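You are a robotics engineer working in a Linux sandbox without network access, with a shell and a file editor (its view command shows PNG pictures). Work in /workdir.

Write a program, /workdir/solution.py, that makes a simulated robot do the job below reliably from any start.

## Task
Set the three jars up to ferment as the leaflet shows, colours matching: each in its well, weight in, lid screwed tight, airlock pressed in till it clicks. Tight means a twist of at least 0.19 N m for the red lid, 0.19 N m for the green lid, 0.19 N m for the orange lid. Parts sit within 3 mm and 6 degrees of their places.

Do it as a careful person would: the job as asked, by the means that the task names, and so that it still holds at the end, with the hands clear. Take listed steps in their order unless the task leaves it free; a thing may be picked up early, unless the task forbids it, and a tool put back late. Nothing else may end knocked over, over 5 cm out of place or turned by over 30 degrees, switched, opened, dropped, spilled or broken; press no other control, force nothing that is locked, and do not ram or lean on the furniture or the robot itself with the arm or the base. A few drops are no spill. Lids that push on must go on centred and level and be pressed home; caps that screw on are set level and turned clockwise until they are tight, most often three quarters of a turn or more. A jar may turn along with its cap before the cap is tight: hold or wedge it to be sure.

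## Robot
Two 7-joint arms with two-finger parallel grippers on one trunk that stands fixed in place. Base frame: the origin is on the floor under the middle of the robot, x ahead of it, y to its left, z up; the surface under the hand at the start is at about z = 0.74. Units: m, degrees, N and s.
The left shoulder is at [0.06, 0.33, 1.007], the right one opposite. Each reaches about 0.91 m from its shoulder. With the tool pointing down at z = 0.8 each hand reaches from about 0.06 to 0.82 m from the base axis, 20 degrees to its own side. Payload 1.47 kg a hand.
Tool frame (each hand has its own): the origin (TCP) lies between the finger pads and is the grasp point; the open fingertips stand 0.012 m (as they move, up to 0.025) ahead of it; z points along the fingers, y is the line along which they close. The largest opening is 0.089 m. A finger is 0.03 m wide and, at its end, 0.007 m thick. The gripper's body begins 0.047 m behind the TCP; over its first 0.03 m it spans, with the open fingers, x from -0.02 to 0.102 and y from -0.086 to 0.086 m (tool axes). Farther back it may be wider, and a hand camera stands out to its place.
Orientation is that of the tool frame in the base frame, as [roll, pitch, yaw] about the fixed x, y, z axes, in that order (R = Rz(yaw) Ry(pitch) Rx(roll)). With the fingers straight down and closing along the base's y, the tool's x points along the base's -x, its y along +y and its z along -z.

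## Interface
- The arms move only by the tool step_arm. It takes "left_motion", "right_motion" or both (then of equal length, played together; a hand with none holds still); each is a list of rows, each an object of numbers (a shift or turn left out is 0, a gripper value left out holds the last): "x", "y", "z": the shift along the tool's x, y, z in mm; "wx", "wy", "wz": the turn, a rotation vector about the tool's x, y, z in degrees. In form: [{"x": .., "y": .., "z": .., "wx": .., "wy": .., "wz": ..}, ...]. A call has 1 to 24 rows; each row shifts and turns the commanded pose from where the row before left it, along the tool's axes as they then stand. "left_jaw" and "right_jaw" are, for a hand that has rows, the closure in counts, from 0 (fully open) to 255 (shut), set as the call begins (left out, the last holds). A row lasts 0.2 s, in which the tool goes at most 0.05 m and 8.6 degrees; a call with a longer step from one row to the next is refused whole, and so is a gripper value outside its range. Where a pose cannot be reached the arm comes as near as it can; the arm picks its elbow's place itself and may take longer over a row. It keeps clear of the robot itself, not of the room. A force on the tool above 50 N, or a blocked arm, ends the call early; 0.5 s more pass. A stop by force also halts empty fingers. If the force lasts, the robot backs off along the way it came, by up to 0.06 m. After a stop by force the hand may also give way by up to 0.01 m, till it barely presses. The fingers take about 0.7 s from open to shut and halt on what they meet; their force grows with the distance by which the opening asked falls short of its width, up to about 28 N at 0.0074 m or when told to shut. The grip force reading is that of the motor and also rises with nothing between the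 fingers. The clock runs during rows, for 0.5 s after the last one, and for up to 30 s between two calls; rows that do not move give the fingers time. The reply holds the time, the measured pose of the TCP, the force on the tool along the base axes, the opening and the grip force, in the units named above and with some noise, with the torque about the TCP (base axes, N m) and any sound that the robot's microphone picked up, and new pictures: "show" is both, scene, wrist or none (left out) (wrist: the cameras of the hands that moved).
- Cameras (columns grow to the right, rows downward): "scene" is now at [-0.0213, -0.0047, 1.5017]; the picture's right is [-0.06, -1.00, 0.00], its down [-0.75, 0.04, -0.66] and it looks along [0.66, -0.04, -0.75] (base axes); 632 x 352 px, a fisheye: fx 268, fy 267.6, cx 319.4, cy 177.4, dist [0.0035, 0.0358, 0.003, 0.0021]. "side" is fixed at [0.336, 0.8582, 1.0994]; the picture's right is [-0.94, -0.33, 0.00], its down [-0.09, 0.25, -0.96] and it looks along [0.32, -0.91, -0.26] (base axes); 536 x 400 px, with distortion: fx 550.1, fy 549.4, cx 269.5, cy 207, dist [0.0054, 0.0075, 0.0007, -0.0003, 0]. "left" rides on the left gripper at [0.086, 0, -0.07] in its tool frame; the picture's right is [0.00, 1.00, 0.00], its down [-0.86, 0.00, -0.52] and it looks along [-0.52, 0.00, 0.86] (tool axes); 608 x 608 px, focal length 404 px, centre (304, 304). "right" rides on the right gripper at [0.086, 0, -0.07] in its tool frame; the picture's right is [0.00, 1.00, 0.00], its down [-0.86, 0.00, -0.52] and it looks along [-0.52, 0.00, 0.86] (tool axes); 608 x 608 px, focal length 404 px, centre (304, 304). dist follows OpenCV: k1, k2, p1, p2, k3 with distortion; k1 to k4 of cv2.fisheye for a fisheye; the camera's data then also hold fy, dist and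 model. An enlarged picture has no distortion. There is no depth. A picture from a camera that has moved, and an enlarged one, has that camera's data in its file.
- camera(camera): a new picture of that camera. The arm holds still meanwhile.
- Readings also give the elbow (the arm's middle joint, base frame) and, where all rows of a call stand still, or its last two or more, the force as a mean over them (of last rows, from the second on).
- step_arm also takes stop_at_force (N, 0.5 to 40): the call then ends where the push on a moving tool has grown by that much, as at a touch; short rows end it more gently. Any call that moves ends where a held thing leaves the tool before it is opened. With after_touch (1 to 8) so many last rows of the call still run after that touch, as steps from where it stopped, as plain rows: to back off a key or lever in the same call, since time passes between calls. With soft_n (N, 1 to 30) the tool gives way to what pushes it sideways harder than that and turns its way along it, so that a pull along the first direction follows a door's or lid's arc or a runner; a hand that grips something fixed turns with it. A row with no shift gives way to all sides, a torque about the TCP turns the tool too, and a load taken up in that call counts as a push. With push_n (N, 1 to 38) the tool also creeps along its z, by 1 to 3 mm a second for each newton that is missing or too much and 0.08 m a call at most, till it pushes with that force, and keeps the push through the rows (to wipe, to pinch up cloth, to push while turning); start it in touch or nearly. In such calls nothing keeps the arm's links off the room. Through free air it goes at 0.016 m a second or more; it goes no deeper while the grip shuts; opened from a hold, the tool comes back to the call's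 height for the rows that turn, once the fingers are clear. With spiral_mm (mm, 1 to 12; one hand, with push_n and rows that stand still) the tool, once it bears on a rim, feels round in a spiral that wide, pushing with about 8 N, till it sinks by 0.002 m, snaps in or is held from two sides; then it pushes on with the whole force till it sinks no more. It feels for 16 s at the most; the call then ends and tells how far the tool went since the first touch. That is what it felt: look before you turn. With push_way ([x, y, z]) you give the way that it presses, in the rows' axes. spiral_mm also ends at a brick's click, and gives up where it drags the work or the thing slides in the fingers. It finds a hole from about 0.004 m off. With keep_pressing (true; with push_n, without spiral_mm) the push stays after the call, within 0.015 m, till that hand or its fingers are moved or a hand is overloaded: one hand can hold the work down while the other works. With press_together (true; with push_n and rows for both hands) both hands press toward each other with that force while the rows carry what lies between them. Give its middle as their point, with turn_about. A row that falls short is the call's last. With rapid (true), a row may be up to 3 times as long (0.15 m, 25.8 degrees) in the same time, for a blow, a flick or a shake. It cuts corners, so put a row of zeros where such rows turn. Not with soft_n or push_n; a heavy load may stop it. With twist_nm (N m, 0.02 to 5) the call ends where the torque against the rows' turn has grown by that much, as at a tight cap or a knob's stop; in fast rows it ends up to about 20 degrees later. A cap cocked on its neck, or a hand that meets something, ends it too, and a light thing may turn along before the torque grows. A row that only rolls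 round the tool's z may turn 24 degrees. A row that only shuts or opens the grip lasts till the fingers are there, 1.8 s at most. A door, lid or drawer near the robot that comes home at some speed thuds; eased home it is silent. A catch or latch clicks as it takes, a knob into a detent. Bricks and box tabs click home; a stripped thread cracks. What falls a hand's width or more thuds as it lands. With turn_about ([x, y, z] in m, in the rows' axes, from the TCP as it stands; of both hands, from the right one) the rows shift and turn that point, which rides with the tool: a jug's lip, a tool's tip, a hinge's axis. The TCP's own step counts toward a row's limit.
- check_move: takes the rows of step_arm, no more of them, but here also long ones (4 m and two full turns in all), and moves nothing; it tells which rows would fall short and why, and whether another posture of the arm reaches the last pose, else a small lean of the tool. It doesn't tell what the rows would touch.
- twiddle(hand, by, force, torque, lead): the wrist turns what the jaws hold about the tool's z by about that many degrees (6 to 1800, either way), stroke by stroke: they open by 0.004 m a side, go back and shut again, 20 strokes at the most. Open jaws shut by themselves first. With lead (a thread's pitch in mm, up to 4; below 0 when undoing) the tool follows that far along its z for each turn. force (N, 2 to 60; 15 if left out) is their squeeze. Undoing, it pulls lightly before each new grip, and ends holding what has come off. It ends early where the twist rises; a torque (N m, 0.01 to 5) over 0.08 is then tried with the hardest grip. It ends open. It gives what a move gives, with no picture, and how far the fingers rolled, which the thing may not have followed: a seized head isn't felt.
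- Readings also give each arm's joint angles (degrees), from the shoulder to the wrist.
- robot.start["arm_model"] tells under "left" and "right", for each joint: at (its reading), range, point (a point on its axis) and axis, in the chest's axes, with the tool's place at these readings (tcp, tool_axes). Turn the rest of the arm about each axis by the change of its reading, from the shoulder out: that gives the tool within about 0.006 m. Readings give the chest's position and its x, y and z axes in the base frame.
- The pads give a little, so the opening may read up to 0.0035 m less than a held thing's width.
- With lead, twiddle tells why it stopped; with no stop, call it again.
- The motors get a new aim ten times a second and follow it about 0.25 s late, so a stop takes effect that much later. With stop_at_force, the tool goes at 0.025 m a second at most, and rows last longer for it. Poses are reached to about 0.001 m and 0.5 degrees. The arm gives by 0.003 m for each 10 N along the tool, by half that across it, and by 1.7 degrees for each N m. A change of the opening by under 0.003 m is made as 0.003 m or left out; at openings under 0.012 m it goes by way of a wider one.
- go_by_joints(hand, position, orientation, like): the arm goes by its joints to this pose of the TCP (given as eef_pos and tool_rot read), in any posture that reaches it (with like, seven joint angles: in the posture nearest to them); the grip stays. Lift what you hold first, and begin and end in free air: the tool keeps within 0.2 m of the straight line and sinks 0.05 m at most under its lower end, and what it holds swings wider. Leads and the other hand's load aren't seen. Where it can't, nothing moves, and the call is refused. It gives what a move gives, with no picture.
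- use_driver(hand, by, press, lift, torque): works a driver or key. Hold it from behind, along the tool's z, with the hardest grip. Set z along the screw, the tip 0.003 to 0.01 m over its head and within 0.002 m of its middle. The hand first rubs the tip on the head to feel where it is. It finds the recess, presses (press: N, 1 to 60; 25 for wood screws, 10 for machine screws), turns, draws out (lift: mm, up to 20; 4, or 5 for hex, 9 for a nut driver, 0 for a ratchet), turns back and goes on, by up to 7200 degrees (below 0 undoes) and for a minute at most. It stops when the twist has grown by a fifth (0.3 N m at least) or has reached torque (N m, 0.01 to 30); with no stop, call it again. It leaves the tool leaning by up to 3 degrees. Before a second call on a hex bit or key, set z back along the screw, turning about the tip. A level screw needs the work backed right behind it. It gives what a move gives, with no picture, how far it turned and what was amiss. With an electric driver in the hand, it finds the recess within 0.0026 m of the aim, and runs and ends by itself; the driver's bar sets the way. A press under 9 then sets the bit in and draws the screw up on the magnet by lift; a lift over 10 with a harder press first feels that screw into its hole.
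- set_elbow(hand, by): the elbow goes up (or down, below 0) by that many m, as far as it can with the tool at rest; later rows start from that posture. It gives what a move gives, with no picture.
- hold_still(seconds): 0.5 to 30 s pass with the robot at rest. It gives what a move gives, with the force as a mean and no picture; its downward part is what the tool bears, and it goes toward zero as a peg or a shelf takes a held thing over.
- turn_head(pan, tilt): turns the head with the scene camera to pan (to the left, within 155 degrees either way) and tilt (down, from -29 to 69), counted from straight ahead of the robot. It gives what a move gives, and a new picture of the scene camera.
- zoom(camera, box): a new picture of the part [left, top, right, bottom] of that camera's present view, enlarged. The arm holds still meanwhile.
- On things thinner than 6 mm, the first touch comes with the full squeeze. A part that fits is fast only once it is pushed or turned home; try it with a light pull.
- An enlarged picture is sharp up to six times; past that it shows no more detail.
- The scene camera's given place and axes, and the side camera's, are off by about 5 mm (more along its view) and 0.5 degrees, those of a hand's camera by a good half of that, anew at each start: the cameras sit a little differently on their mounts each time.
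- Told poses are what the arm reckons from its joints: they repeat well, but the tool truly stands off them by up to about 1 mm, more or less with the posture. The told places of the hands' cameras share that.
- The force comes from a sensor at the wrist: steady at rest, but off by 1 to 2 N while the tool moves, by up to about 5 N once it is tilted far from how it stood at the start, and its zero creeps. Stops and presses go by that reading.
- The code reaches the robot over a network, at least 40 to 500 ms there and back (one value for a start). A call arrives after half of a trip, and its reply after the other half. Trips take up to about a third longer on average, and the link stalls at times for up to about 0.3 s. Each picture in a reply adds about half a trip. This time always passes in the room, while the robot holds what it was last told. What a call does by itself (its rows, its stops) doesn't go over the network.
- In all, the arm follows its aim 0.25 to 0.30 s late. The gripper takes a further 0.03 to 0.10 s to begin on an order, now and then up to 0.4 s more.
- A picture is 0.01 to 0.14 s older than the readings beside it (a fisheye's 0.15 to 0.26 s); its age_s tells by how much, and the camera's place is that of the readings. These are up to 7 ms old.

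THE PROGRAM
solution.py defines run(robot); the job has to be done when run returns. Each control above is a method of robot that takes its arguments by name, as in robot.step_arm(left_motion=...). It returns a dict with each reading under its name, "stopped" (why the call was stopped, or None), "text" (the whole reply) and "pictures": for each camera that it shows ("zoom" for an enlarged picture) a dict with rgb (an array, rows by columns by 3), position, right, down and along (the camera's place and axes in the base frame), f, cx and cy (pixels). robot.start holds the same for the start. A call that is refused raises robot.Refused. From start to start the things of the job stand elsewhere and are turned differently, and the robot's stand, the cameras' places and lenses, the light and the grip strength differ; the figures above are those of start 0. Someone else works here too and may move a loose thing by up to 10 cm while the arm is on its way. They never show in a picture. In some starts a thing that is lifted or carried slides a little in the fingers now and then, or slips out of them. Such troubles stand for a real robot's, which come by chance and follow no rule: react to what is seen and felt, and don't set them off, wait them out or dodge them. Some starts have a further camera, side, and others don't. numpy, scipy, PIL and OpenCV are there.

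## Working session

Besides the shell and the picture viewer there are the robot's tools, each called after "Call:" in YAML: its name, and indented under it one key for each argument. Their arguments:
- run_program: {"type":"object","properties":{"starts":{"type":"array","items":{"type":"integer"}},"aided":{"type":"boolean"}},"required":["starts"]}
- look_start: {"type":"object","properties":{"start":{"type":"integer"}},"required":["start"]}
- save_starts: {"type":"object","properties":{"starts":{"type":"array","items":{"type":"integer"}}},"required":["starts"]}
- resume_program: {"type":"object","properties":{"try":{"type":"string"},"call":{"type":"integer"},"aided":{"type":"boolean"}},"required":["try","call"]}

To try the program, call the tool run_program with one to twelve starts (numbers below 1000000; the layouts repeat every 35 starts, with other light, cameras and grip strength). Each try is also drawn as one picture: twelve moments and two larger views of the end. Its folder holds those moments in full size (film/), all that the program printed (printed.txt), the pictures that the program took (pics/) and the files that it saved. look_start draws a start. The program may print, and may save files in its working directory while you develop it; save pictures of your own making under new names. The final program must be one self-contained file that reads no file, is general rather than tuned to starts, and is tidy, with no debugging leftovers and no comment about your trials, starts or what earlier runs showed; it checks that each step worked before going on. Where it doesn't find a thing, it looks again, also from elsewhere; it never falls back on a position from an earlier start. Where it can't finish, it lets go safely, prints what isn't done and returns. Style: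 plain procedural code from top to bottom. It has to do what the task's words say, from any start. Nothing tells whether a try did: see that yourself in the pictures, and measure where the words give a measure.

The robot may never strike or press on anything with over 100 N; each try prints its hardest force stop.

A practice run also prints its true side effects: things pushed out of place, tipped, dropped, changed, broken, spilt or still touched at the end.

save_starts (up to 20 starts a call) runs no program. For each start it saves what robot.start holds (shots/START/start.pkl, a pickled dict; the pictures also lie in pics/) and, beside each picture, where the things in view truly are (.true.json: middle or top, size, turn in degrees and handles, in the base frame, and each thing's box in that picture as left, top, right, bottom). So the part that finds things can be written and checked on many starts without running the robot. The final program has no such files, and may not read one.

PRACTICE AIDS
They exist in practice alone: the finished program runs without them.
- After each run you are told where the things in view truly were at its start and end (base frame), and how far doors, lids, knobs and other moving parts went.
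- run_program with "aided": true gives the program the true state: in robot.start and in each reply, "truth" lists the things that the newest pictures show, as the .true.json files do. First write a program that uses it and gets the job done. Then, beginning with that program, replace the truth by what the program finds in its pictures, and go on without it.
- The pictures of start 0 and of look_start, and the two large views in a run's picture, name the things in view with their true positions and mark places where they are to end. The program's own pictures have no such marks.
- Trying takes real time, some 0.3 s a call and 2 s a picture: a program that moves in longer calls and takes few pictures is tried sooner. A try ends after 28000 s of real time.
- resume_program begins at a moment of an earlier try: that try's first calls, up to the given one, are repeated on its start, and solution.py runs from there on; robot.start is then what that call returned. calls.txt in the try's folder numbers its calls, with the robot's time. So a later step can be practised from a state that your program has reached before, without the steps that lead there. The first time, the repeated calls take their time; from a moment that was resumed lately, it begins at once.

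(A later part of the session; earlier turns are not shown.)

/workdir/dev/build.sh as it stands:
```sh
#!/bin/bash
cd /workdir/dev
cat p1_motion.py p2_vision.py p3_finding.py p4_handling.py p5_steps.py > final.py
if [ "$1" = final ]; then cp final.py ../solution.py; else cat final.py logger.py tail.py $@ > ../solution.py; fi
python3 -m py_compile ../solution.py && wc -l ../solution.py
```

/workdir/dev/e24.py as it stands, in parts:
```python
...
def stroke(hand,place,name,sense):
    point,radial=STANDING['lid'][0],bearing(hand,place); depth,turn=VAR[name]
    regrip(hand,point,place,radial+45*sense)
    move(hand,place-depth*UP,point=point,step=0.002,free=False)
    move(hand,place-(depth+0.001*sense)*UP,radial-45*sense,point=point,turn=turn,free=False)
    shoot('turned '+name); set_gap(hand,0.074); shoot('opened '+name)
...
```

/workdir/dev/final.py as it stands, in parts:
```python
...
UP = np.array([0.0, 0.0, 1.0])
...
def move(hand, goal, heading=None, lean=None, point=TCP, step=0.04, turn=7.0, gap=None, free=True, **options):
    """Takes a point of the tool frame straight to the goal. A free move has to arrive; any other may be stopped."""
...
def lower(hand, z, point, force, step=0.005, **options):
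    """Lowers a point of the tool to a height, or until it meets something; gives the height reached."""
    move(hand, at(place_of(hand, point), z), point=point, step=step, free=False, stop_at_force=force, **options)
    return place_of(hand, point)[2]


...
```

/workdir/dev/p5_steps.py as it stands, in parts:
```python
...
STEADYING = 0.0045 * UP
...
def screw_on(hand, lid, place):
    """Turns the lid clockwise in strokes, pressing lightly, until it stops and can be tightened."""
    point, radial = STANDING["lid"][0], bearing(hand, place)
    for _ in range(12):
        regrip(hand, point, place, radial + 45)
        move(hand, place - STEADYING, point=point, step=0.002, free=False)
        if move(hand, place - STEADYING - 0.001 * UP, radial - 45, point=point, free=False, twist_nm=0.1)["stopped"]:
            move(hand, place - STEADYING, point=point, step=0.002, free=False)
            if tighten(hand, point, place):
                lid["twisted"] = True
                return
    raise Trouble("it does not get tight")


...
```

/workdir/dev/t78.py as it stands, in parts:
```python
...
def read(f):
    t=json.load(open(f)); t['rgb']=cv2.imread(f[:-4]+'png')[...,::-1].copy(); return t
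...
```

```bash
cd /workdir; cat dev/p1_motion.py
```

```text
"""Sets three jars up to ferment: jars into their wells, then weights, lids and airlocks."""
import itertools
import math

import cv2
import numpy as np
from scipy.optimize import least_squares
from scipy.spatial.transform import Rotation

COLOURS = ("red", "green", "orange")
UP = np.array([0.0, 0.0, 1.0])

# The robot. A hand's attitude is its heading (where its camera side points) and its lean from
# straight down toward that heading, so the fingers always close along a level line.
SIDE = {"left": 1.0, "right": -1.0}
SHOULDER = {"left": np.array([0.06, 0.33, 1.007]), "right": np.array([0.06, -0.33, 1.007])}
OTHER = {"left": "right", "right": "left"}
TCP, CAMERA = np.zeros(3), np.array([0.086, 0.0, -0.07])
FULL_GAP = 0.089
# The least distance from the wrist to the shoulder at which the arm still moves freely.
FOLDED = 0.185
# How far the aim of a pushing hand is shifted along x, y and z for each N that is amiss.
GIVE = np.array([0.0003, 0.0003, 0.0005])

# Heights above the table and sizes of the parts, in m.
TABLE = 0.74
BOARD_TOP, WELL_FLOOR, WELL_PITCH = 0.028, 0.008, 0.105
JAR_HEIGHT, JAR_RADIUS, VEG_TOP = 0.108, 0.0315, 0.070
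WEIGHT_HEIGHT, KNOB_WIDTH = 0.022, 0.014
LID_HEIGHT, LID_RADIUS = 0.020, 0.030
AIRLOCK_HEIGHT, AIRLOCK_FOOT = 0.083, 0.012
RIM = TABLE + WELL_FLOOR + JAR_HEIGHT

state = {}


class Trouble(Exception):
    """A step did not go as it should."""


class Blocked(Trouble):
    """The hands cannot get at a part."""


def at(point, z):
    return np.array([point[0], point[1], z], float)


def apart(a, b):
    return math.hypot(a[0] - b[0], a[1] - b[1])


def way(degrees):
    return np.array([math.cos(math.radians(degrees)), math.sin(math.radians(degrees)), 0.0])


def wrap(degrees):
    return (degrees + 180.0) % 360.0 - 180.0


# ---------------------------------------------------------------------------------------- moving

def call(name, **given):
    """Runs a control of the robot, keeps its readings and counts the clicks that were heard."""
    try:
        reply = getattr(state["robot"], name)(**given)
    except state["robot"].Refused as refusal:
        raise Trouble(f"{name} was refused: {refusal}")
    if "left_eef_pos" in reply:
        state["reading"] = reply
    state["clicks"] += any(sound in reply["text"].partition("heard:")[2] for sound in ("snap", "click"))
    return reply


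def reading(hand, name):
    return np.array(state["reading"][f"{hand}_{name}"], float)


def measured(hand):
    return reading(hand, "eef_pos"), Rotation.from_euler("xyz", reading(hand, "tool_rot"), degrees=True).as_matrix()


def load(hand, point=TCP):
    """The force on the tool, and as a fourth value the twist about the upright line through a point of it."""
    force = reading(hand, "contact_force")
    torque = reading(hand, "wrist_torque") - np.cross(measured(hand)[1] @ point, force)
    return np.append(force, torque[2])


def attitude(heading, lean):
    return Rotation.from_euler("xyz", [180.0, -lean, heading], degrees=True).as_matrix()


def righting_lean(axis):
    """The lean at which this direction of the tool frame points up."""
    return math.degrees(math.atan2(axis[0], -axis[2]))


def bearing(hand, point):
    """The heading that points from the shoulder to the point."""
    return math.degrees(math.atan2(point[1] - SHOULDER[hand][1], point[0] - SHOULDER[hand][0]))


def stretch(hand, tcp, heading, lean):
    """How far the wrist is from the shoulder."""
    z = attitude(heading, lean)[:, 2]
    to_shoulder = SHOULDER[hand] - (tcp - 0.247 * z)
    along = to_shoulder @ z
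    return math.hypot(along, np.linalg.norm(to_shoulder - along * z) - 0.076)


def in_reach(hand, tcp, heading, lean, limit=0.630):
    return FOLDED <= stretch(hand, tcp, heading, lean) <= limit


def stretches(hand, *poses):
    """The stretches along the straight moves through these poses, each of x, y, z, heading and lean."""
    between = np.concatenate([np.linspace(first, second, 8)[1:] for first, second in zip(poses, poses[1:])])
    return [stretch(hand, pose[:3], pose[3], pose[4]) for pose in between]


def drawn_in(hand, tcp, heading, lean, limit):
    """The place, moved toward the shoulder as far as the arm's reach requires."""
    places = [tcp - back * way(bearing(hand, tcp)) for back in np.arange(0.0, 0.15, 0.005)]
    return next((place for place in places if stretch(hand, place, heading, lean) <= limit), tcp)


def least_lean(hand, tcp, off_heading=0.0, limit=0.630):
    for lean in range(60):
        if in_reach(hand, tcp, bearing(hand, tcp) + off_heading, lean, limit):
            return float(lean)
    raise Trouble("it is out of reach")


def fingertip(gap):
    """The middle between the fingertips in the tool frame: they advance as they close."""
    return np.array([0.0, 0.0, math.sqrt(0.055 ** 2 - (0.0355 - (FULL_GAP - gap) / 2) ** 2) - 0.030])


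def place_of(hand, point=TCP):
    """Where a point of the tool frame is commanded to be."""
    aim = state[hand]
    return aim["position"] + aim["axes"] @ point


def follow_reading(hand, share):
    """Draws the record of the commanded pose toward the measured one."""
    aim = state[hand]
    position, axes = measured(hand)
    shift = position - aim["position"]
    turn = Rotation.from_matrix(axes @ aim["axes"].T).as_rotvec()
    aim["position"] = aim["position"] + shift * (1.0 if np.linalg.norm(shift) > 0.0016 else share)
    turn = turn * (1.0 if np.linalg.norm(turn) > 0.012 else share)
    aim["axes"] = Rotation.from_rotvec(turn).as_matrix() @ aim["axes"]


def move(hand, goal, heading=None, lean=None, point=TCP, step=0.04, turn=7.0, gap=None, free=True, **options):
    """Takes a point of the tool frame straight to the goal. A free move has to arrive; any other may be stopped."""
    aim = state[hand]
    start, heading0, lean0 = place_of(hand, point), aim["heading"], aim["lean"]
    heading = heading0 if heading is None else heading
    lean = lean0 if lean is None else lean
    swing = math.hypot(heading - heading0, lean - lean0)
    length = np.linalg.norm(goal - start) + math.radians(swing) * np.linalg.norm(point)
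    count = max(1, math.ceil(length / step), math.ceil(swing / turn))
    if gap is not None:
        options[f"{hand}_jaw"] = int(round(255 * (1 - gap / FULL_GAP)))

    def pose_at(share):
        h, l = heading0 + share * (heading - heading0), lean0 + share * (lean - lean0)
        axes = attitude(h, l)
        return {"position": start + share * (goal - start) - axes @ point, "axes": axes, "heading": h, "lean": l}

    for first in range(0, count, 24):
        last, rows = min(first + 24, count), []
        for k in range(first, last):
            pose = pose_at((k + 1) / count)
            shift = aim["axes"].T @ (pose["position"] - aim["position"]) * 1000
            roll = Rotation.from_matrix(aim["axes"].T @ pose["axes"]).as_rotvec(degrees=True)
            rows.append(dict(zip(("x", "y", "z", "wx", "wy", "wz"), map(float, [*shift, *roll]))))
            aim = pose
        reply = call("step_arm", **{f"{hand}_motion": rows}, **options)
        position, axes = measured(hand)

        def miss(pose):
            off = Rotation.from_matrix(axes @ pose["axes"].T).magnitude()
            return np.linalg.norm(position - pose["position"]) + 0.1 * off

        short = miss(aim) > 0.008
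        if reply["stopped"] or (short and free):
            aim = min((pose_at(s) for s in np.linspace(first / count, last / count, 200)), key=miss)
        state[hand] = aim
        if "now the measured one" in (reply["stopped"] or ""):
            follow_reading(hand, 1.0)
        elif free:
            follow_reading(hand, 0.2)
        if "left the tool" in (reply["stopped"] or ""):
            raise Trouble("it slipped out of the fingers")
        if free and (reply["stopped"] or short):
            raise Trouble(f"the {hand} arm did not get through: {reply['stopped'] or 'out of reach'}")
        if reply["stopped"]:
            break
    return reply


def lower(hand, z, point, force, step=0.005, **options):
    """Lowers a point of the tool to a height, or until it meets something; gives the height reached."""
    move(hand, at(place_of(hand, point), z), point=point, step=step, free=False, stop_at_force=force, **options)
    return place_of(hand, point)[2]


def press(hand, zero, most, depth):
    """Presses down in small steps, giving way sideways, till it clicks, bears with so many N or has gone so deep."""
    clicks, floor, force = state["clicks"], place_of(hand)[2] - depth, load(hand) - zero
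    while state["clicks"] == clicks and force[2] < most and place_of(hand)[2] > floor:
        move(hand, place_of(hand) + at(GIVE * force[:3], -0.002), step=0.0015, free=False)
        force = load(hand) - zero
    move(hand, measured(hand)[0], step=0.004, free=False)


def lift(hand, z, point=TCP, step=0.03, **options):
    return move(hand, at(place_of(hand, point), z), point=point, step=step, **options)


def set_gap(hand, gap, **options):
    """Sets the fingers and gives the opening that they reach."""
    jaw = {f"{hand}_motion": [{"z": 0.0}] * 3, f"{hand}_jaw": int(round(255 * (1 - gap / FULL_GAP)))}
    call("step_arm", **jaw, **options)
    return float(reading(hand, "finger_gap"))


def swing_to(hand, position, heading, lean):
    """Goes by the joints into the plain elbow-up posture."""
    like = [-SIDE[hand] * bearing(hand, position), 0.0, 0.0, 110.0, 0.0, 70.0, 0.0]
    reply = call("go_by_joints", hand=hand, position=[float(v) for v in position],
                 orientation=[180.0, -float(lean), float(heading)], like=like)
    state[hand] = dict(position=np.array(position, float), axes=attitude(heading, lean), heading=heading, lean=lean)
    follow_reading(hand, 0.0)
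    if reply["stopped"]:
        raise Trouble(f"the {hand} arm did not get through: {reply['stopped']}")


def travel(hand, goal, heading, lean, height, point=TCP, **options):
    """Up to a clear height, across, and down to the goal."""
    if place_of(hand, point)[2] < height - 0.003:
        lift(hand, height, point)
    move(hand, at(goal, max(height, goal[2])), heading, lean, point, **options)
    if goal[2] < height - 0.003:
        move(hand, goal, point=point)
```

```bash
cd /workdir; cat dev/p4_handling.py
```

```text
# -------------------------------------------------------------------------------------- handling

# How a part is taken, standing and fallen: the point of the tool that goes onto its axis, that
# point's height above its foot, its width there, and the opening on the way in.
STANDING = {
    "jar": (TCP, 0.078, 0.0625, FULL_GAP),
    "weight": (fingertip(KNOB_WIDTH), 0.0165, KNOB_WIDTH, 0.036),
    "lid": (fingertip(0.060) - [0.006, 0.0, 0.0], 0.0, 0.060, 0.080),
    "airlock": (TCP, 0.073, 0.0325, 0.055),
}
BY_ITS_BODY, BY_ITS_CAP = (TCP, 0.055, 0.028, 0.044), (TCP, 0.080, 0.0325, 0.046)
BY_ITS_NECK = (fingertip(0.016) - [0.0, 0.0, 0.008], 0.016, 0.016, 0.028)
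BY_ITS_FOOT = (TCP, 0.010, 0.0625, FULL_GAP)
BY_ITS_ENDS = (TCP + [0.0, 0.0, 0.003], AIRLOCK_HEIGHT / 2, AIRLOCK_HEIGHT, FULL_GAP)
FALLEN = {
    "jar": [(TCP, 0.060, 0.0625, FULL_GAP), BY_ITS_FOOT],
    "weight": [(TCP, 0.010, 0.041, 0.062)],
    "lid": [(TCP, 0.012, 0.060, 0.080)],
    "airlock": [BY_ITS_BODY, BY_ITS_CAP, BY_ITS_NECK, BY_ITS_ENDS],
}
# The leans between which the camera and the wrist stay off the table when the fingers are at it.
LEAST_LEAN, MOST_LEAN = -30, 60
# How the hand stands when it places a part: the TCP's height above the jar, the heading off the
# bearing, the least lean, and how much more lean than is needed will still do.
PLACING = {
    "jar": (0.90, 0, 15, 30),
    "weight": (0.912, 0, 0, 3),
    "lid": (0.907, 45, 0, 15),
    "airlock": (0.965, 0, 20, 55),
}
# How far a part may come to hang lower when it slides or swivels in the fingers: it is carried that much over things.
SAG = {"jar": 0.03, "weight": 0.014, "lid": 0.024, "airlock": 0.014}
# Steps ahead and to the side by which a part feels for its seat.
FEELERS = ((0, 0), (1, 0), (-1, 0), (0, 1), (0, -1), (2, 0), (-2, 0), (1, 1), (-1, -1), (1, -1), (-1, 1))


def worker(thing):
    """The hand that places this part."""
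    if thing["kind"] == "weight":
        return min(SIDE, key=lambda hand: apart(SHOULDER[hand], well_of(thing)))
    return "left" if thing["kind"] == "jar" else "right"


def needed_lean(thing):
    z, off_heading, least, _ = PLACING[thing["kind"]]
    return max(least, least_lean(worker(thing), at(well_of(thing), z), off_heading, 0.638))


def obstacles(but):
    """Upright cylinders that hold everything but this thing, as rows of x, y, radius and top."""
    first, centre, last = (state["wells"][colour]["foot"] for colour in COLOURS)
    along = (last - first) / np.linalg.norm(last - first)
    board = [(s, 0.0, 0.056) for s in np.linspace(-0.115, 0.115, 11)]
    board += itertools.product((-0.149, 0.149), (-0.034, 0.034), [0.024])
    discs = [(*(centre + s * along + t * np.cross(along, UP))[:2], radius, centre[2]) for s, t, radius in board]
    discs += state["fixtures"]
    for thing in known(but):
        for radius, height in rings(thing):
            x, y, z = thing["foot"] + height * thing["axis"]
            discs.append((x, y, radius, z + radius * math.hypot(*thing["axis"][:2])))
    return np.array(discs)


def fingers(gap):
    """Points on the fingers, in the tool frame."""
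    levels = ((fingertip(gap)[2], 0.007), (0.0, 0.015), (-0.025, 0.03))
    return np.array([(x, side * (gap / 2 + out), z) for z, thickness in levels for x in (-0.015, 0.015)
                     for side in (-1, 1) for out in (0.0, thickness)])


def whole_hand(gap):
    """Points on the fingers, the gripper's body, its camera and the wrist, in the tool frame."""
    body = itertools.product((-0.02, 0.02), np.linspace(-0.086, 0.086, 9), (-0.047, -0.077))
    camera = itertools.product(np.linspace(0.04, 0.102, 4), (-0.025, 0.0, 0.025), (-0.047, -0.09))
    wrist = itertools.product((-0.05, 0.0), (-0.05, 0.0, 0.05), np.linspace(-0.11, -0.29, 7))
    return np.concatenate([fingers(gap), [*body, *camera, *wrist]])


def clearance(points, discs):
    beside = np.linalg.norm(points[:, None, :2] - discs[:, :2], axis=2) - discs[:, 2]
    return np.maximum(beside, points[:, None, 2] - discs[:, 3]).min(initial=1.0)


def best_grip(thing):
    """The grip with room around it that is fit to place the part, or else to put it down better, or None."""
    kind, standing = thing["kind"], thing["axis"][2] > 0.7
    holds = [STANDING[kind]] if standing else FALLEN[kind]
    lowest, need, hover = hull(thing)[:, 2].min(), needed_lean(thing), ceiling()
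    discs = obstacles(thing)
    discs = discs[discs[:, 3] > lowest + 0.003]
    toward = math.degrees(math.atan2(thing["axis"][1], thing["axis"][0]))
    leans = need + np.arange(0, 36, 5) if standing else np.arange(LEAST_LEAN, MOST_LEAN + 1, 10)
    # A thing that the fingers have slid off is taken a little lower down.
    deeper, grips = 0.0015 * min(thing["fumbles"], 2), []
    for hold, hand, turn, lean in itertools.product(holds, SIDE, range(0, 360, 15), leans):
        point, height, width, opening = hold
        off_heading = wrap(toward + turn - bearing(hand, middle(thing)))
        heading = bearing(hand, middle(thing)) + off_heading
        axes = attitude(heading, lean)
        tcp = thing["foot"] + height * thing["axis"] - axes @ point
        tcp[2] = max(tcp[2] - deeper, lowest + 0.003 - (fingers(width) @ axes[2]).min())
        askew = abs(math.degrees(math.asin(min(1.0, abs(thing["axis"] @ axes[:, 1])))) - 90 * (hold is BY_ITS_ENDS))
        within = all(in_reach(hand, place, heading, lean, 0.638) for place in (at(tcp, hover), tcp))
        if abs(off_heading) > 155 or askew > 16 or not within:
            continue
        spare = righting_lean(thing["axis"] @ axes) - need
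        direct = hand == worker(thing) and -4 < spare <= PLACING[kind][3] and (standing or hold is BY_ITS_BODY)
        room = clearance(tcp + whole_hand(opening) @ axes.T, discs)
        cost = 100 * (not direct) + 200 * (hold is BY_ITS_FOOT) + abs(off_heading) / 10 + 3 * askew
        cost += np.interp(room, (-0.1, 0.0, 0.002, 0.02), (2500, 300, 90, 0))
        if kind == "airlock" and not direct:
            cost += abs(lean) / 3 + 40 * (hold is BY_ITS_ENDS)
        else:
            cost += abs(spare) / 3 + 60 * (spare + need < -20)
        cost += 60 * sum(old["height"] == height and abs(wrap(old["heading"] - heading)) < 20 for old in thing["tried"])
        grips.append(dict(hand=hand, tcp=tcp, heading=heading, lean=float(lean), height=height, width=width,
                          opening=opening, direct=direct, room=room, cost=cost))
    return min(grips, key=lambda grip: grip["cost"], default=None)


def taker(thing):
    grip = best_grip(thing)
    return grip["hand"] if grip else min(SIDE, key=lambda hand: apart(SHOULDER[hand], thing["foot"]))


def in_hand(hand, pose, share):
    """A gripped thing's foot and axis in the tool frame. The fingers centre it: a share of its offset remains."""
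    position, axes = measured(hand)
    height, (x, y, z) = pose["grip"]["height"], pose["axis"] @ axes
    axis = np.array([x, round(y), z]) / math.hypot(x, round(y), z)
    return (pose["foot"] + height * pose["axis"] - position) @ axes * [1, share, 1] - height * axis, axis


def pick(thing, grip):
    """Closes the hand on the thing, after a last look from just above it."""
    hand, above = grip["hand"], min(ceiling(), hull(thing)[:, 2].max() + 0.04)
    thing["tried"].append(grip)
    go_over(hand, at(grip["tcp"], ceiling()), grip["heading"], grip["lean"], gap=grip["opening"])
    if lower(hand, above, TCP, 6, step=0.01) > above + 0.003:
        raise Trouble("something is in the hand's way")
    picture = photograph(hand)
    pose = search([picture], [thing], grid(0.03, 0.001))
    if pose["score"] < 0.3 or apart(pose["foot"], thing["foot"]) > 0.006:
        raise Trouble("it is no longer there")
    pose = fit([picture], pose)
    sound = pose["support"] > LIKELY and abs(pose["foot"][2] - thing["foot"][2]) < 0.008
    pose = levelled(picture, pose, thing["foot"][2]) if sound else thing
    tcp = grip["tcp"] + pose["foot"] - thing["foot"]
    thing["foot"] = pose["foot"]
    move(hand, at(tcp, above))
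    if lower(hand, tcp[2], TCP, 6) > tcp[2] + 0.003:
        raise Trouble("the fingers met something")
    if abs(set_gap(hand, 0.0) - grip["width"]) > 0.005:
        thing["missed"].append(middle(thing))
        thing["fumbles"] += 1
        raise Trouble("the fingers did not close on it")
    thing.update(grip=grip, tried=[], merit=LIKELY)
    thing["held"] = in_hand(hand, thing, 0.0)
    state["held"] = thing


def as_held(hand, thing):
    """The held thing in the base frame."""
    position, axes = measured(hand)
    return dict(thing, foot=position + axes @ thing["held"][0], axis=axes @ thing["held"][1])


def still_held(hand, thing):
    return reading(hand, "finger_gap") > thing["grip"]["width"] - 0.007


def inspect(hand, thing):
    """Looks whether the held thing has slid or swivelled. Gives its foot in the tool frame and its righting lean."""
    picture = photograph(hand)
    if not still_held(hand, thing):
        raise Trouble("it slipped out of the fingers")
    pivot, expected = measured(hand)[1][:, 1], as_held(hand, thing)
    places = middle(expected) + grid(0.024, 0.003, picture["along"][None])
    shifts = grid(0.026, 0.001, picture["down"][None])
    # A round outline looks the same when tilted as far the other way, and an airlock shows little else than its cap.
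    most, doubt = (20, 0.15) if thing["kind"] == "airlock" else (45, 0.06)
    guesses, found = [(expected, []), (expected, [pivot])], []
    for angle in range(-36, 37, 12):
        axis = Rotation.from_rotvec(angle * pivot, degrees=True).apply(expected["axis"])
        guess = search([picture], [posed(expected, place, axis) for place in places], shifts)
        guesses += [(guess, [pivot])] if angle else [(guess, []), (guess, [pivot])]
    for guess, turns in guesses:
        pose = fit([picture], guess, turns, (8, 4, 2))
        shift = middle(pose) - middle(expected)
        swivel = math.degrees(math.acos(np.clip(pose["axis"] @ expected["axis"], -1.0, 1.0)))
        slid = np.linalg.norm(shift) > 0.002 or swivel > 4
        if swivel < most:
            merit = pose["support"] - 0.04 * slid - doubt * len(turns) - 100 * max(abs(shift @ pivot) - 0.002, 0)
            found.append((merit, slid, pose))
    merit, slid, pose = max(found, key=lambda entry: entry[0])
    if merit > (LIKELY if slid else thing["merit"] - 0.05):
        thing.update(held=in_hand(hand, pose, 0.5), merit=merit)
    return thing["held"][0], righting_lean(thing["held"][1])


def load_points(thing):
    """Points on the hand and on the thing that it holds, in the tool's axes and counted from the thing's foot."""
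    foot, axis = thing["held"]
    return np.concatenate([whole_hand(thing["grip"]["width"]) - foot, hull(dict(thing, foot=np.zeros(3), axis=axis))])


def carry(hand, thing, goal, heading, lean):
    """Takes the held thing's foot over the goal, low over the table and round what stands on it."""
    foot, aim = thing["held"][0], state[hand]
    start, discs = place_of(hand, foot), obstacles(thing)
    attitudes = np.linspace((aim["heading"], aim["lean"]), (heading, lean), 4)
    offsets = np.concatenate([load_points(thing) @ attitude(*angles).T for angles in attitudes])
    low = TABLE + 0.05 - offsets[:, 2].min()
    needed = discs[:, 3] + SAG[thing["kind"]] - offsets[:, None, 2]
    point, disc = np.nonzero(needed > low)
    spots, radii, needed = discs[disc, :2] - offsets[point, :2], discs[disc, 2] + 0.015, needed[point, disc]

    def safe_height(here, there):
        line = (there - here)[:2]
        share = np.clip((spots - here[:2]) @ line / (line @ line + 1e-9), 0.0, 1.0)
        return needed[np.linalg.norm(spots - here[:2] - share[:, None] * line, axis=1) < radii].max(initial=low)

    routes = []
    detours = [np.array([x, y, 0.0]) for x in np.arange(0.46, 0.81, 0.035) for y in np.arange(-0.49, 0.5, 0.035)]
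    for via in [goal, *detours]:
        first = safe_height(start, via)
        second = max(first, safe_height(via, goal))
        cost = apart(start, via) * (1 + 25 * (first - low)) + apart(via, goal) * (1.05 + 25 * (second - low))
        routes.append((cost, via, first, second))
    for limit, (_, via, first, second) in itertools.product((0.640, 0.646), sorted(routes, key=lambda route: route[0])):
        stops = [[*at(place, z) - attitude(heading, lean) @ foot, heading, lean]
                 for place, z in ((via, first), (via, second), (goal, second))]
        along = stretches(hand, [*at(start, first) - aim["axes"] @ foot, aim["heading"], aim["lean"]], *stops)
        if min(along) >= FOLDED - 0.015 and max(along) <= limit:
            break
    else:
        raise Trouble("there is no way to carry it")
    lift(hand, max(first, start[2]), foot, step=0.01)
    foot, _ = inspect(hand, thing)
    travel(hand, at(via, first), heading, lean, first, foot, step=0.014, turn=4.0)
    if via is not goal:
        travel(hand, at(goal, second), heading, lean, second, foot, step=0.014)


def release(hand, gap, gently_to=0.0):
    """Opens the fingers and takes the hand up and clear, slowly as far as the given height."""
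    thing, state["held"] = state["held"], None
    if thing:
        thing.update(as_held(hand, thing))
    set_gap(hand, gap)
    if place_of(hand)[2] < gently_to:
        lift(hand, gently_to, step=0.003)
    top = at(place_of(hand), max(ceiling(), place_of(hand)[2]))
    move(hand, drawn_in(hand, top, state[hand]["heading"], state[hand]["lean"], 0.644), step=0.02)


def free_spot(hand, thing, lean, off_heading):
    """The roomiest spot for the held thing's foot that both this hand and the thing's worker reach, or None."""
    discs, points, here = obstacles(thing), load_points(thing), place_of(hand, thing["held"][0])
    other, spots = worker(thing), []
    for x, y in itertools.product(np.arange(0.46, 0.63, 0.02), np.arange(-0.4, 0.41, 0.02)):
        heading, hover = bearing(hand, (x, y)) + off_heading, np.array([x, y, ceiling()])
        if in_reach(hand, hover, heading, lean, 0.62) and in_reach(other, hover, bearing(other, hover), 0.0, 0.62):
            offsets = points @ attitude(heading, lean).T
            spot = np.array([x, y, TABLE - offsets[:, 2].min()])
            room = clearance(spot + offsets, discs[discs[:, 3] > TABLE])
            spots.append((min(room, 0.05) - 0.03 * apart(spot, here), spot))
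    room, spot = max(spots, key=lambda entry: entry[0], default=(0.0, None))
    return spot if room > 0 else None


def put_down(hand, thing):
    """Puts the held thing on a free spot, as upright as the hand can turn it and so that it is easily taken."""
    righting = righting_lean(thing["held"][1])
    lean = min(righting, MOST_LEAN) if righting > -20 and thing["kind"] != "airlock" else thing["grip"]["lean"]
    if {"jar": 20, "lid": 60}.get(thing["kind"], 90) < righting - lean < 90:
        # It would topple from that slant, so it is laid on its side, to be taken anew.
        lean = righting - 90.5
    options = []
    for off_heading in (0, 45, -45, 90, -90, 135, -135):
        spot = free_spot(hand, thing, lean, off_heading)
        if spot is not None:
            heading = bearing(hand, spot) + off_heading
            grip = best_grip(dict(thing, foot=spot, axis=attitude(heading, lean) @ thing["held"][1]))
            options.append((abs(off_heading) / 6 + (grip["cost"] if grip else 1000), spot, heading))
    if not options:
        raise Trouble("there is no free spot for it")
    _, spot, heading = min(options, key=lambda option: option[0])
    carry(hand, thing, spot, heading, lean)
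    lower(hand, spot[2] - 0.004, thing["held"][0], 3)
    release(hand, thing["grip"]["opening"])


def drag_clear(thing):
    """Draws a thing that lies too close to others into the open, with the shut fingertips pressing on its top."""
    points, discs, hover = hull(thing), obstacles(thing), ceiling()
    discs = discs[discs[:, 3] > points[:, 2].min() + 0.003]
    top = points[points[:, 2] > points[:, 2].max() - 0.003].mean(0)
    pulls, ways = [], []
    for heading in range(0, 360, 15):
        path = np.arange(0.01, 0.125, 0.01)[:, None] * way(heading)
        rooms = np.minimum([clearance(points + pull, discs) for pull in path], 0.04)
        merit = rooms.mean() + 3 * rooms.min() - 0.1 * apart(top + path[-1], (0.55, 0.0))
        pulls.append((merit, path[max(rooms.argmax(), 3)]))
    pull = max(pulls, key=lambda entry: entry[0])[1]
    for hand, off_heading, lean in itertools.product(SIDE, range(-150, 151, 15), (0, 15, 30, 45)):
        heading, corner = bearing(hand, top) + off_heading, fingertip(0.0) - [0.015 * (lean > 0), 0.0, 0.0]
        axes = attitude(heading, lean)
        if all(in_reach(hand, at(place - axes @ corner, hover), heading, lean, 0.638) for place in (top, top + pull)):
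            offsets = (whole_hand(0.0) - corner) @ axes.T
            room = min(clearance(top + share * pull + offsets, discs) for share in (0.0, 0.5, 1.0))
            ways.append((min(room, 0.01) - 1e-4 * lean - 2e-5 * abs(off_heading), hand, heading, lean, corner))
    if not ways:
        raise Blocked("it is out of reach")
    _, hand, heading, lean, corner = max(ways, key=lambda entry: entry[0])
    thing.update(tried=[], drags=thing["drags"] + 1)
    go_over(hand, at(top - attitude(heading, lean) @ corner, hover), heading, lean, gap=0.0)
    zero, z = load(hand), lower(hand, top[2] - 0.008, corner, 3)
    if z > top[2] + 0.008:
        raise Trouble("the fingers met something")
    for place in np.linspace(top, top + pull, round(np.linalg.norm(pull) / 0.005)):
        force = (load(hand) - zero)[:3]
        if np.linalg.norm(force[:2]) > 10:
            break
        z += GIVE[2] * (force[2] - 4)
        move(hand, at(place, z), point=corner, step=0.003, free=False)
    thing["foot"] = thing["foot"] + at(place_of(hand, corner) - top, 0.0) / 2
    release(hand, 0.0)


def fetch(thing, there=False):
    """Gets the thing into its worker's hand, by way of the table where it needs a new grip. There: it was just seen."""
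    for _ in range(4):
        if not there:
            find(thing)
        grip, there = best_grip(thing), False
        if not grip:
            raise Blocked("it is out of reach")
        flat = thing["kind"] in ("weight", "lid") or thing["axis"][2] < 0.5
        loose = flat and hull(thing)[:, 2].min() < TABLE + BOARD_TOP + 0.01
        if loose and (grip["room"] < -0.002 * thing["drags"] or len(thing["tried"]) >= 2):
            drag_clear(thing)
            continue
        pick(thing, grip)
        if grip["direct"]:
            return grip["hand"]
        put_down(grip["hand"], thing)
    raise Trouble("there is no good grip on it")


def seat(hand, thing, place, above, home, spacing, push=0.0):
    """Lowers the held thing into its place, with a push of so many N, and feels round where it stops short of home."""
    heading, least = bearing(hand, place) + PLACING[thing["kind"]][1], needed_lean(thing)
    carry(hand, thing, place, heading, max(righting_lean(thing["held"][1]), least))
    if abs(reading(hand, "joint angles")[0]) > 150:
        raise Trouble("the shoulder is too near the end of its range")
    for number, (ahead, aside) in enumerate(FEELERS):
        if number in (0, 1, 5):
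            foot, lean = inspect(hand, thing)
            if not -8 < lean - least < PLACING[thing["kind"]][3] + 6:
                raise Trouble("it has swivelled in the fingers")
        spot = place + spacing * (ahead * way(heading) + aside * way(heading + 90))
        move(hand, at(spot, max(above, place_of(hand, foot)[2])), lean=max(lean, least - 3), point=foot)
        zero = load(hand)
        depth = lower(hand, home[0], foot, 3, step=0.003) - home[0]
        if push and depth > 0.001:
            press(hand, zero, push, depth + 0.003)
        if place_of(hand, foot)[2] < home[1]:
            return foot
        lift(hand, max(above, place_of(hand, foot)[2] + 0.005), foot, step=0.01)
    raise Trouble("it does not go into its place")


def recover():
    """Puts down what the working hand still holds, and takes the hand clear."""
    hand, thing = state["hand"], state["held"]
    if thing and set_gap(hand, 0.0) and still_held(hand, thing):
        try:
            put_down(hand, thing)
        except Trouble as trouble:
            print(f"It could not be put on a free spot: {trouble}.")
    thing = state["held"]
    if thing and still_held(hand, thing):
        lower(hand, TABLE, thing["held"][0], 3)
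    elif thing:
        thing.update(foot=at(place_of(hand), TABLE), axis=UP)
        state["held"] = None
    squeezing = reading(hand, "grip_force") > 5
    try:
        release(hand, min(FULL_GAP, float(reading(hand, "finger_gap")) + 0.005 * squeezing))
    except Trouble:
        unlock(hand)
```

```bash
cd /workdir/dev; python3 - <<'E'
s=open('p5_steps.py').read()
old='''        if move(hand, place - STEADYING - 0.001 * UP, radial - 45, point=point, free=False, twist_nm=0.1)["stopped"]:
'''
new='''        stroke = move(hand, place - STEADYING - 0.001 * UP, radial - 45, point=point, turn=3.8, free=False, twist_nm=0.1)
        if stroke["stopped"]:
'''
new='''        goal = place - STEADYING - 0.001 * UP
        if move(hand, goal, radial - 45, point=point, turn=3.8, free=False, twist_nm=0.1)["stopped"]:
'''
assert s.count(old)==1
open('p5_steps.py','w').write(s.replace(old,new))
s=open('p4_handling.py').read()
old='depth = lower(hand, home[0], foot, 3, step=0.003) - home[0]'
assert s.count(old)==1
open('p4_handling.py','w').write(s.replace(old,old.replace('0.003','0.002')))
E
./build.sh final; cp final.py final_073.py; mkdir -p bak073; cp p?_*.py bak073/; awk 'length>120' ../solution.py | wc -l; diff final_069.py final_073.py
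```

```text
1556 ../solution.py
0
1224c1224
<         depth = lower(hand, home[0], foot, 3, step=0.003) - home[0]
---
>         depth = lower(hand, home[0], foot, 3, step=0.002) - home[0]
1263a1264,1265
> # The play of a finger between the glass and the knob of a weight that lies in the middle.
> KNOB_ROOM = 0.0047
1307c1309
<     return weight["there"] and apart(weight["foot"], jar["foot"]) < min(0.0011 + 0.0002 * weight["shifts"], 0.0023)
---
>     return weight["there"] and apart(weight["foot"], jar["foot"]) < min(0.0008 + 0.0002 * weight["shifts"], 0.002)
1322c1324,1327
<         by_knob, by_wall = (jar["foot"] + (radius + gap / 2) * outward for radius in (KNOB_WIDTH / 2 + 0.007, 0.0185))
---
>         # A leaning finger has its tip ahead of where it passes the jar's neck.
>         ahead = 0.01 * math.tan(math.radians(lean)) * way(heading)
>         by_knob = jar["foot"] + ahead + (KNOB_WIDTH / 2 + 0.007 + gap / 2) * outward
>         by_wall = by_knob + (KNOB_ROOM + off @ outward) / 2 * outward
1402c1407,1408
<         if move(hand, place - STEADYING - 0.001 * UP, radial - 45, point=point, free=False, twist_nm=0.1)["stopped"]:
---
>         goal = place - STEADYING - 0.001 * UP
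>         if move(hand, goal, radial - 45, point=point, turn=3.8, free=False, twist_nm=0.1)["stopped"]:
```

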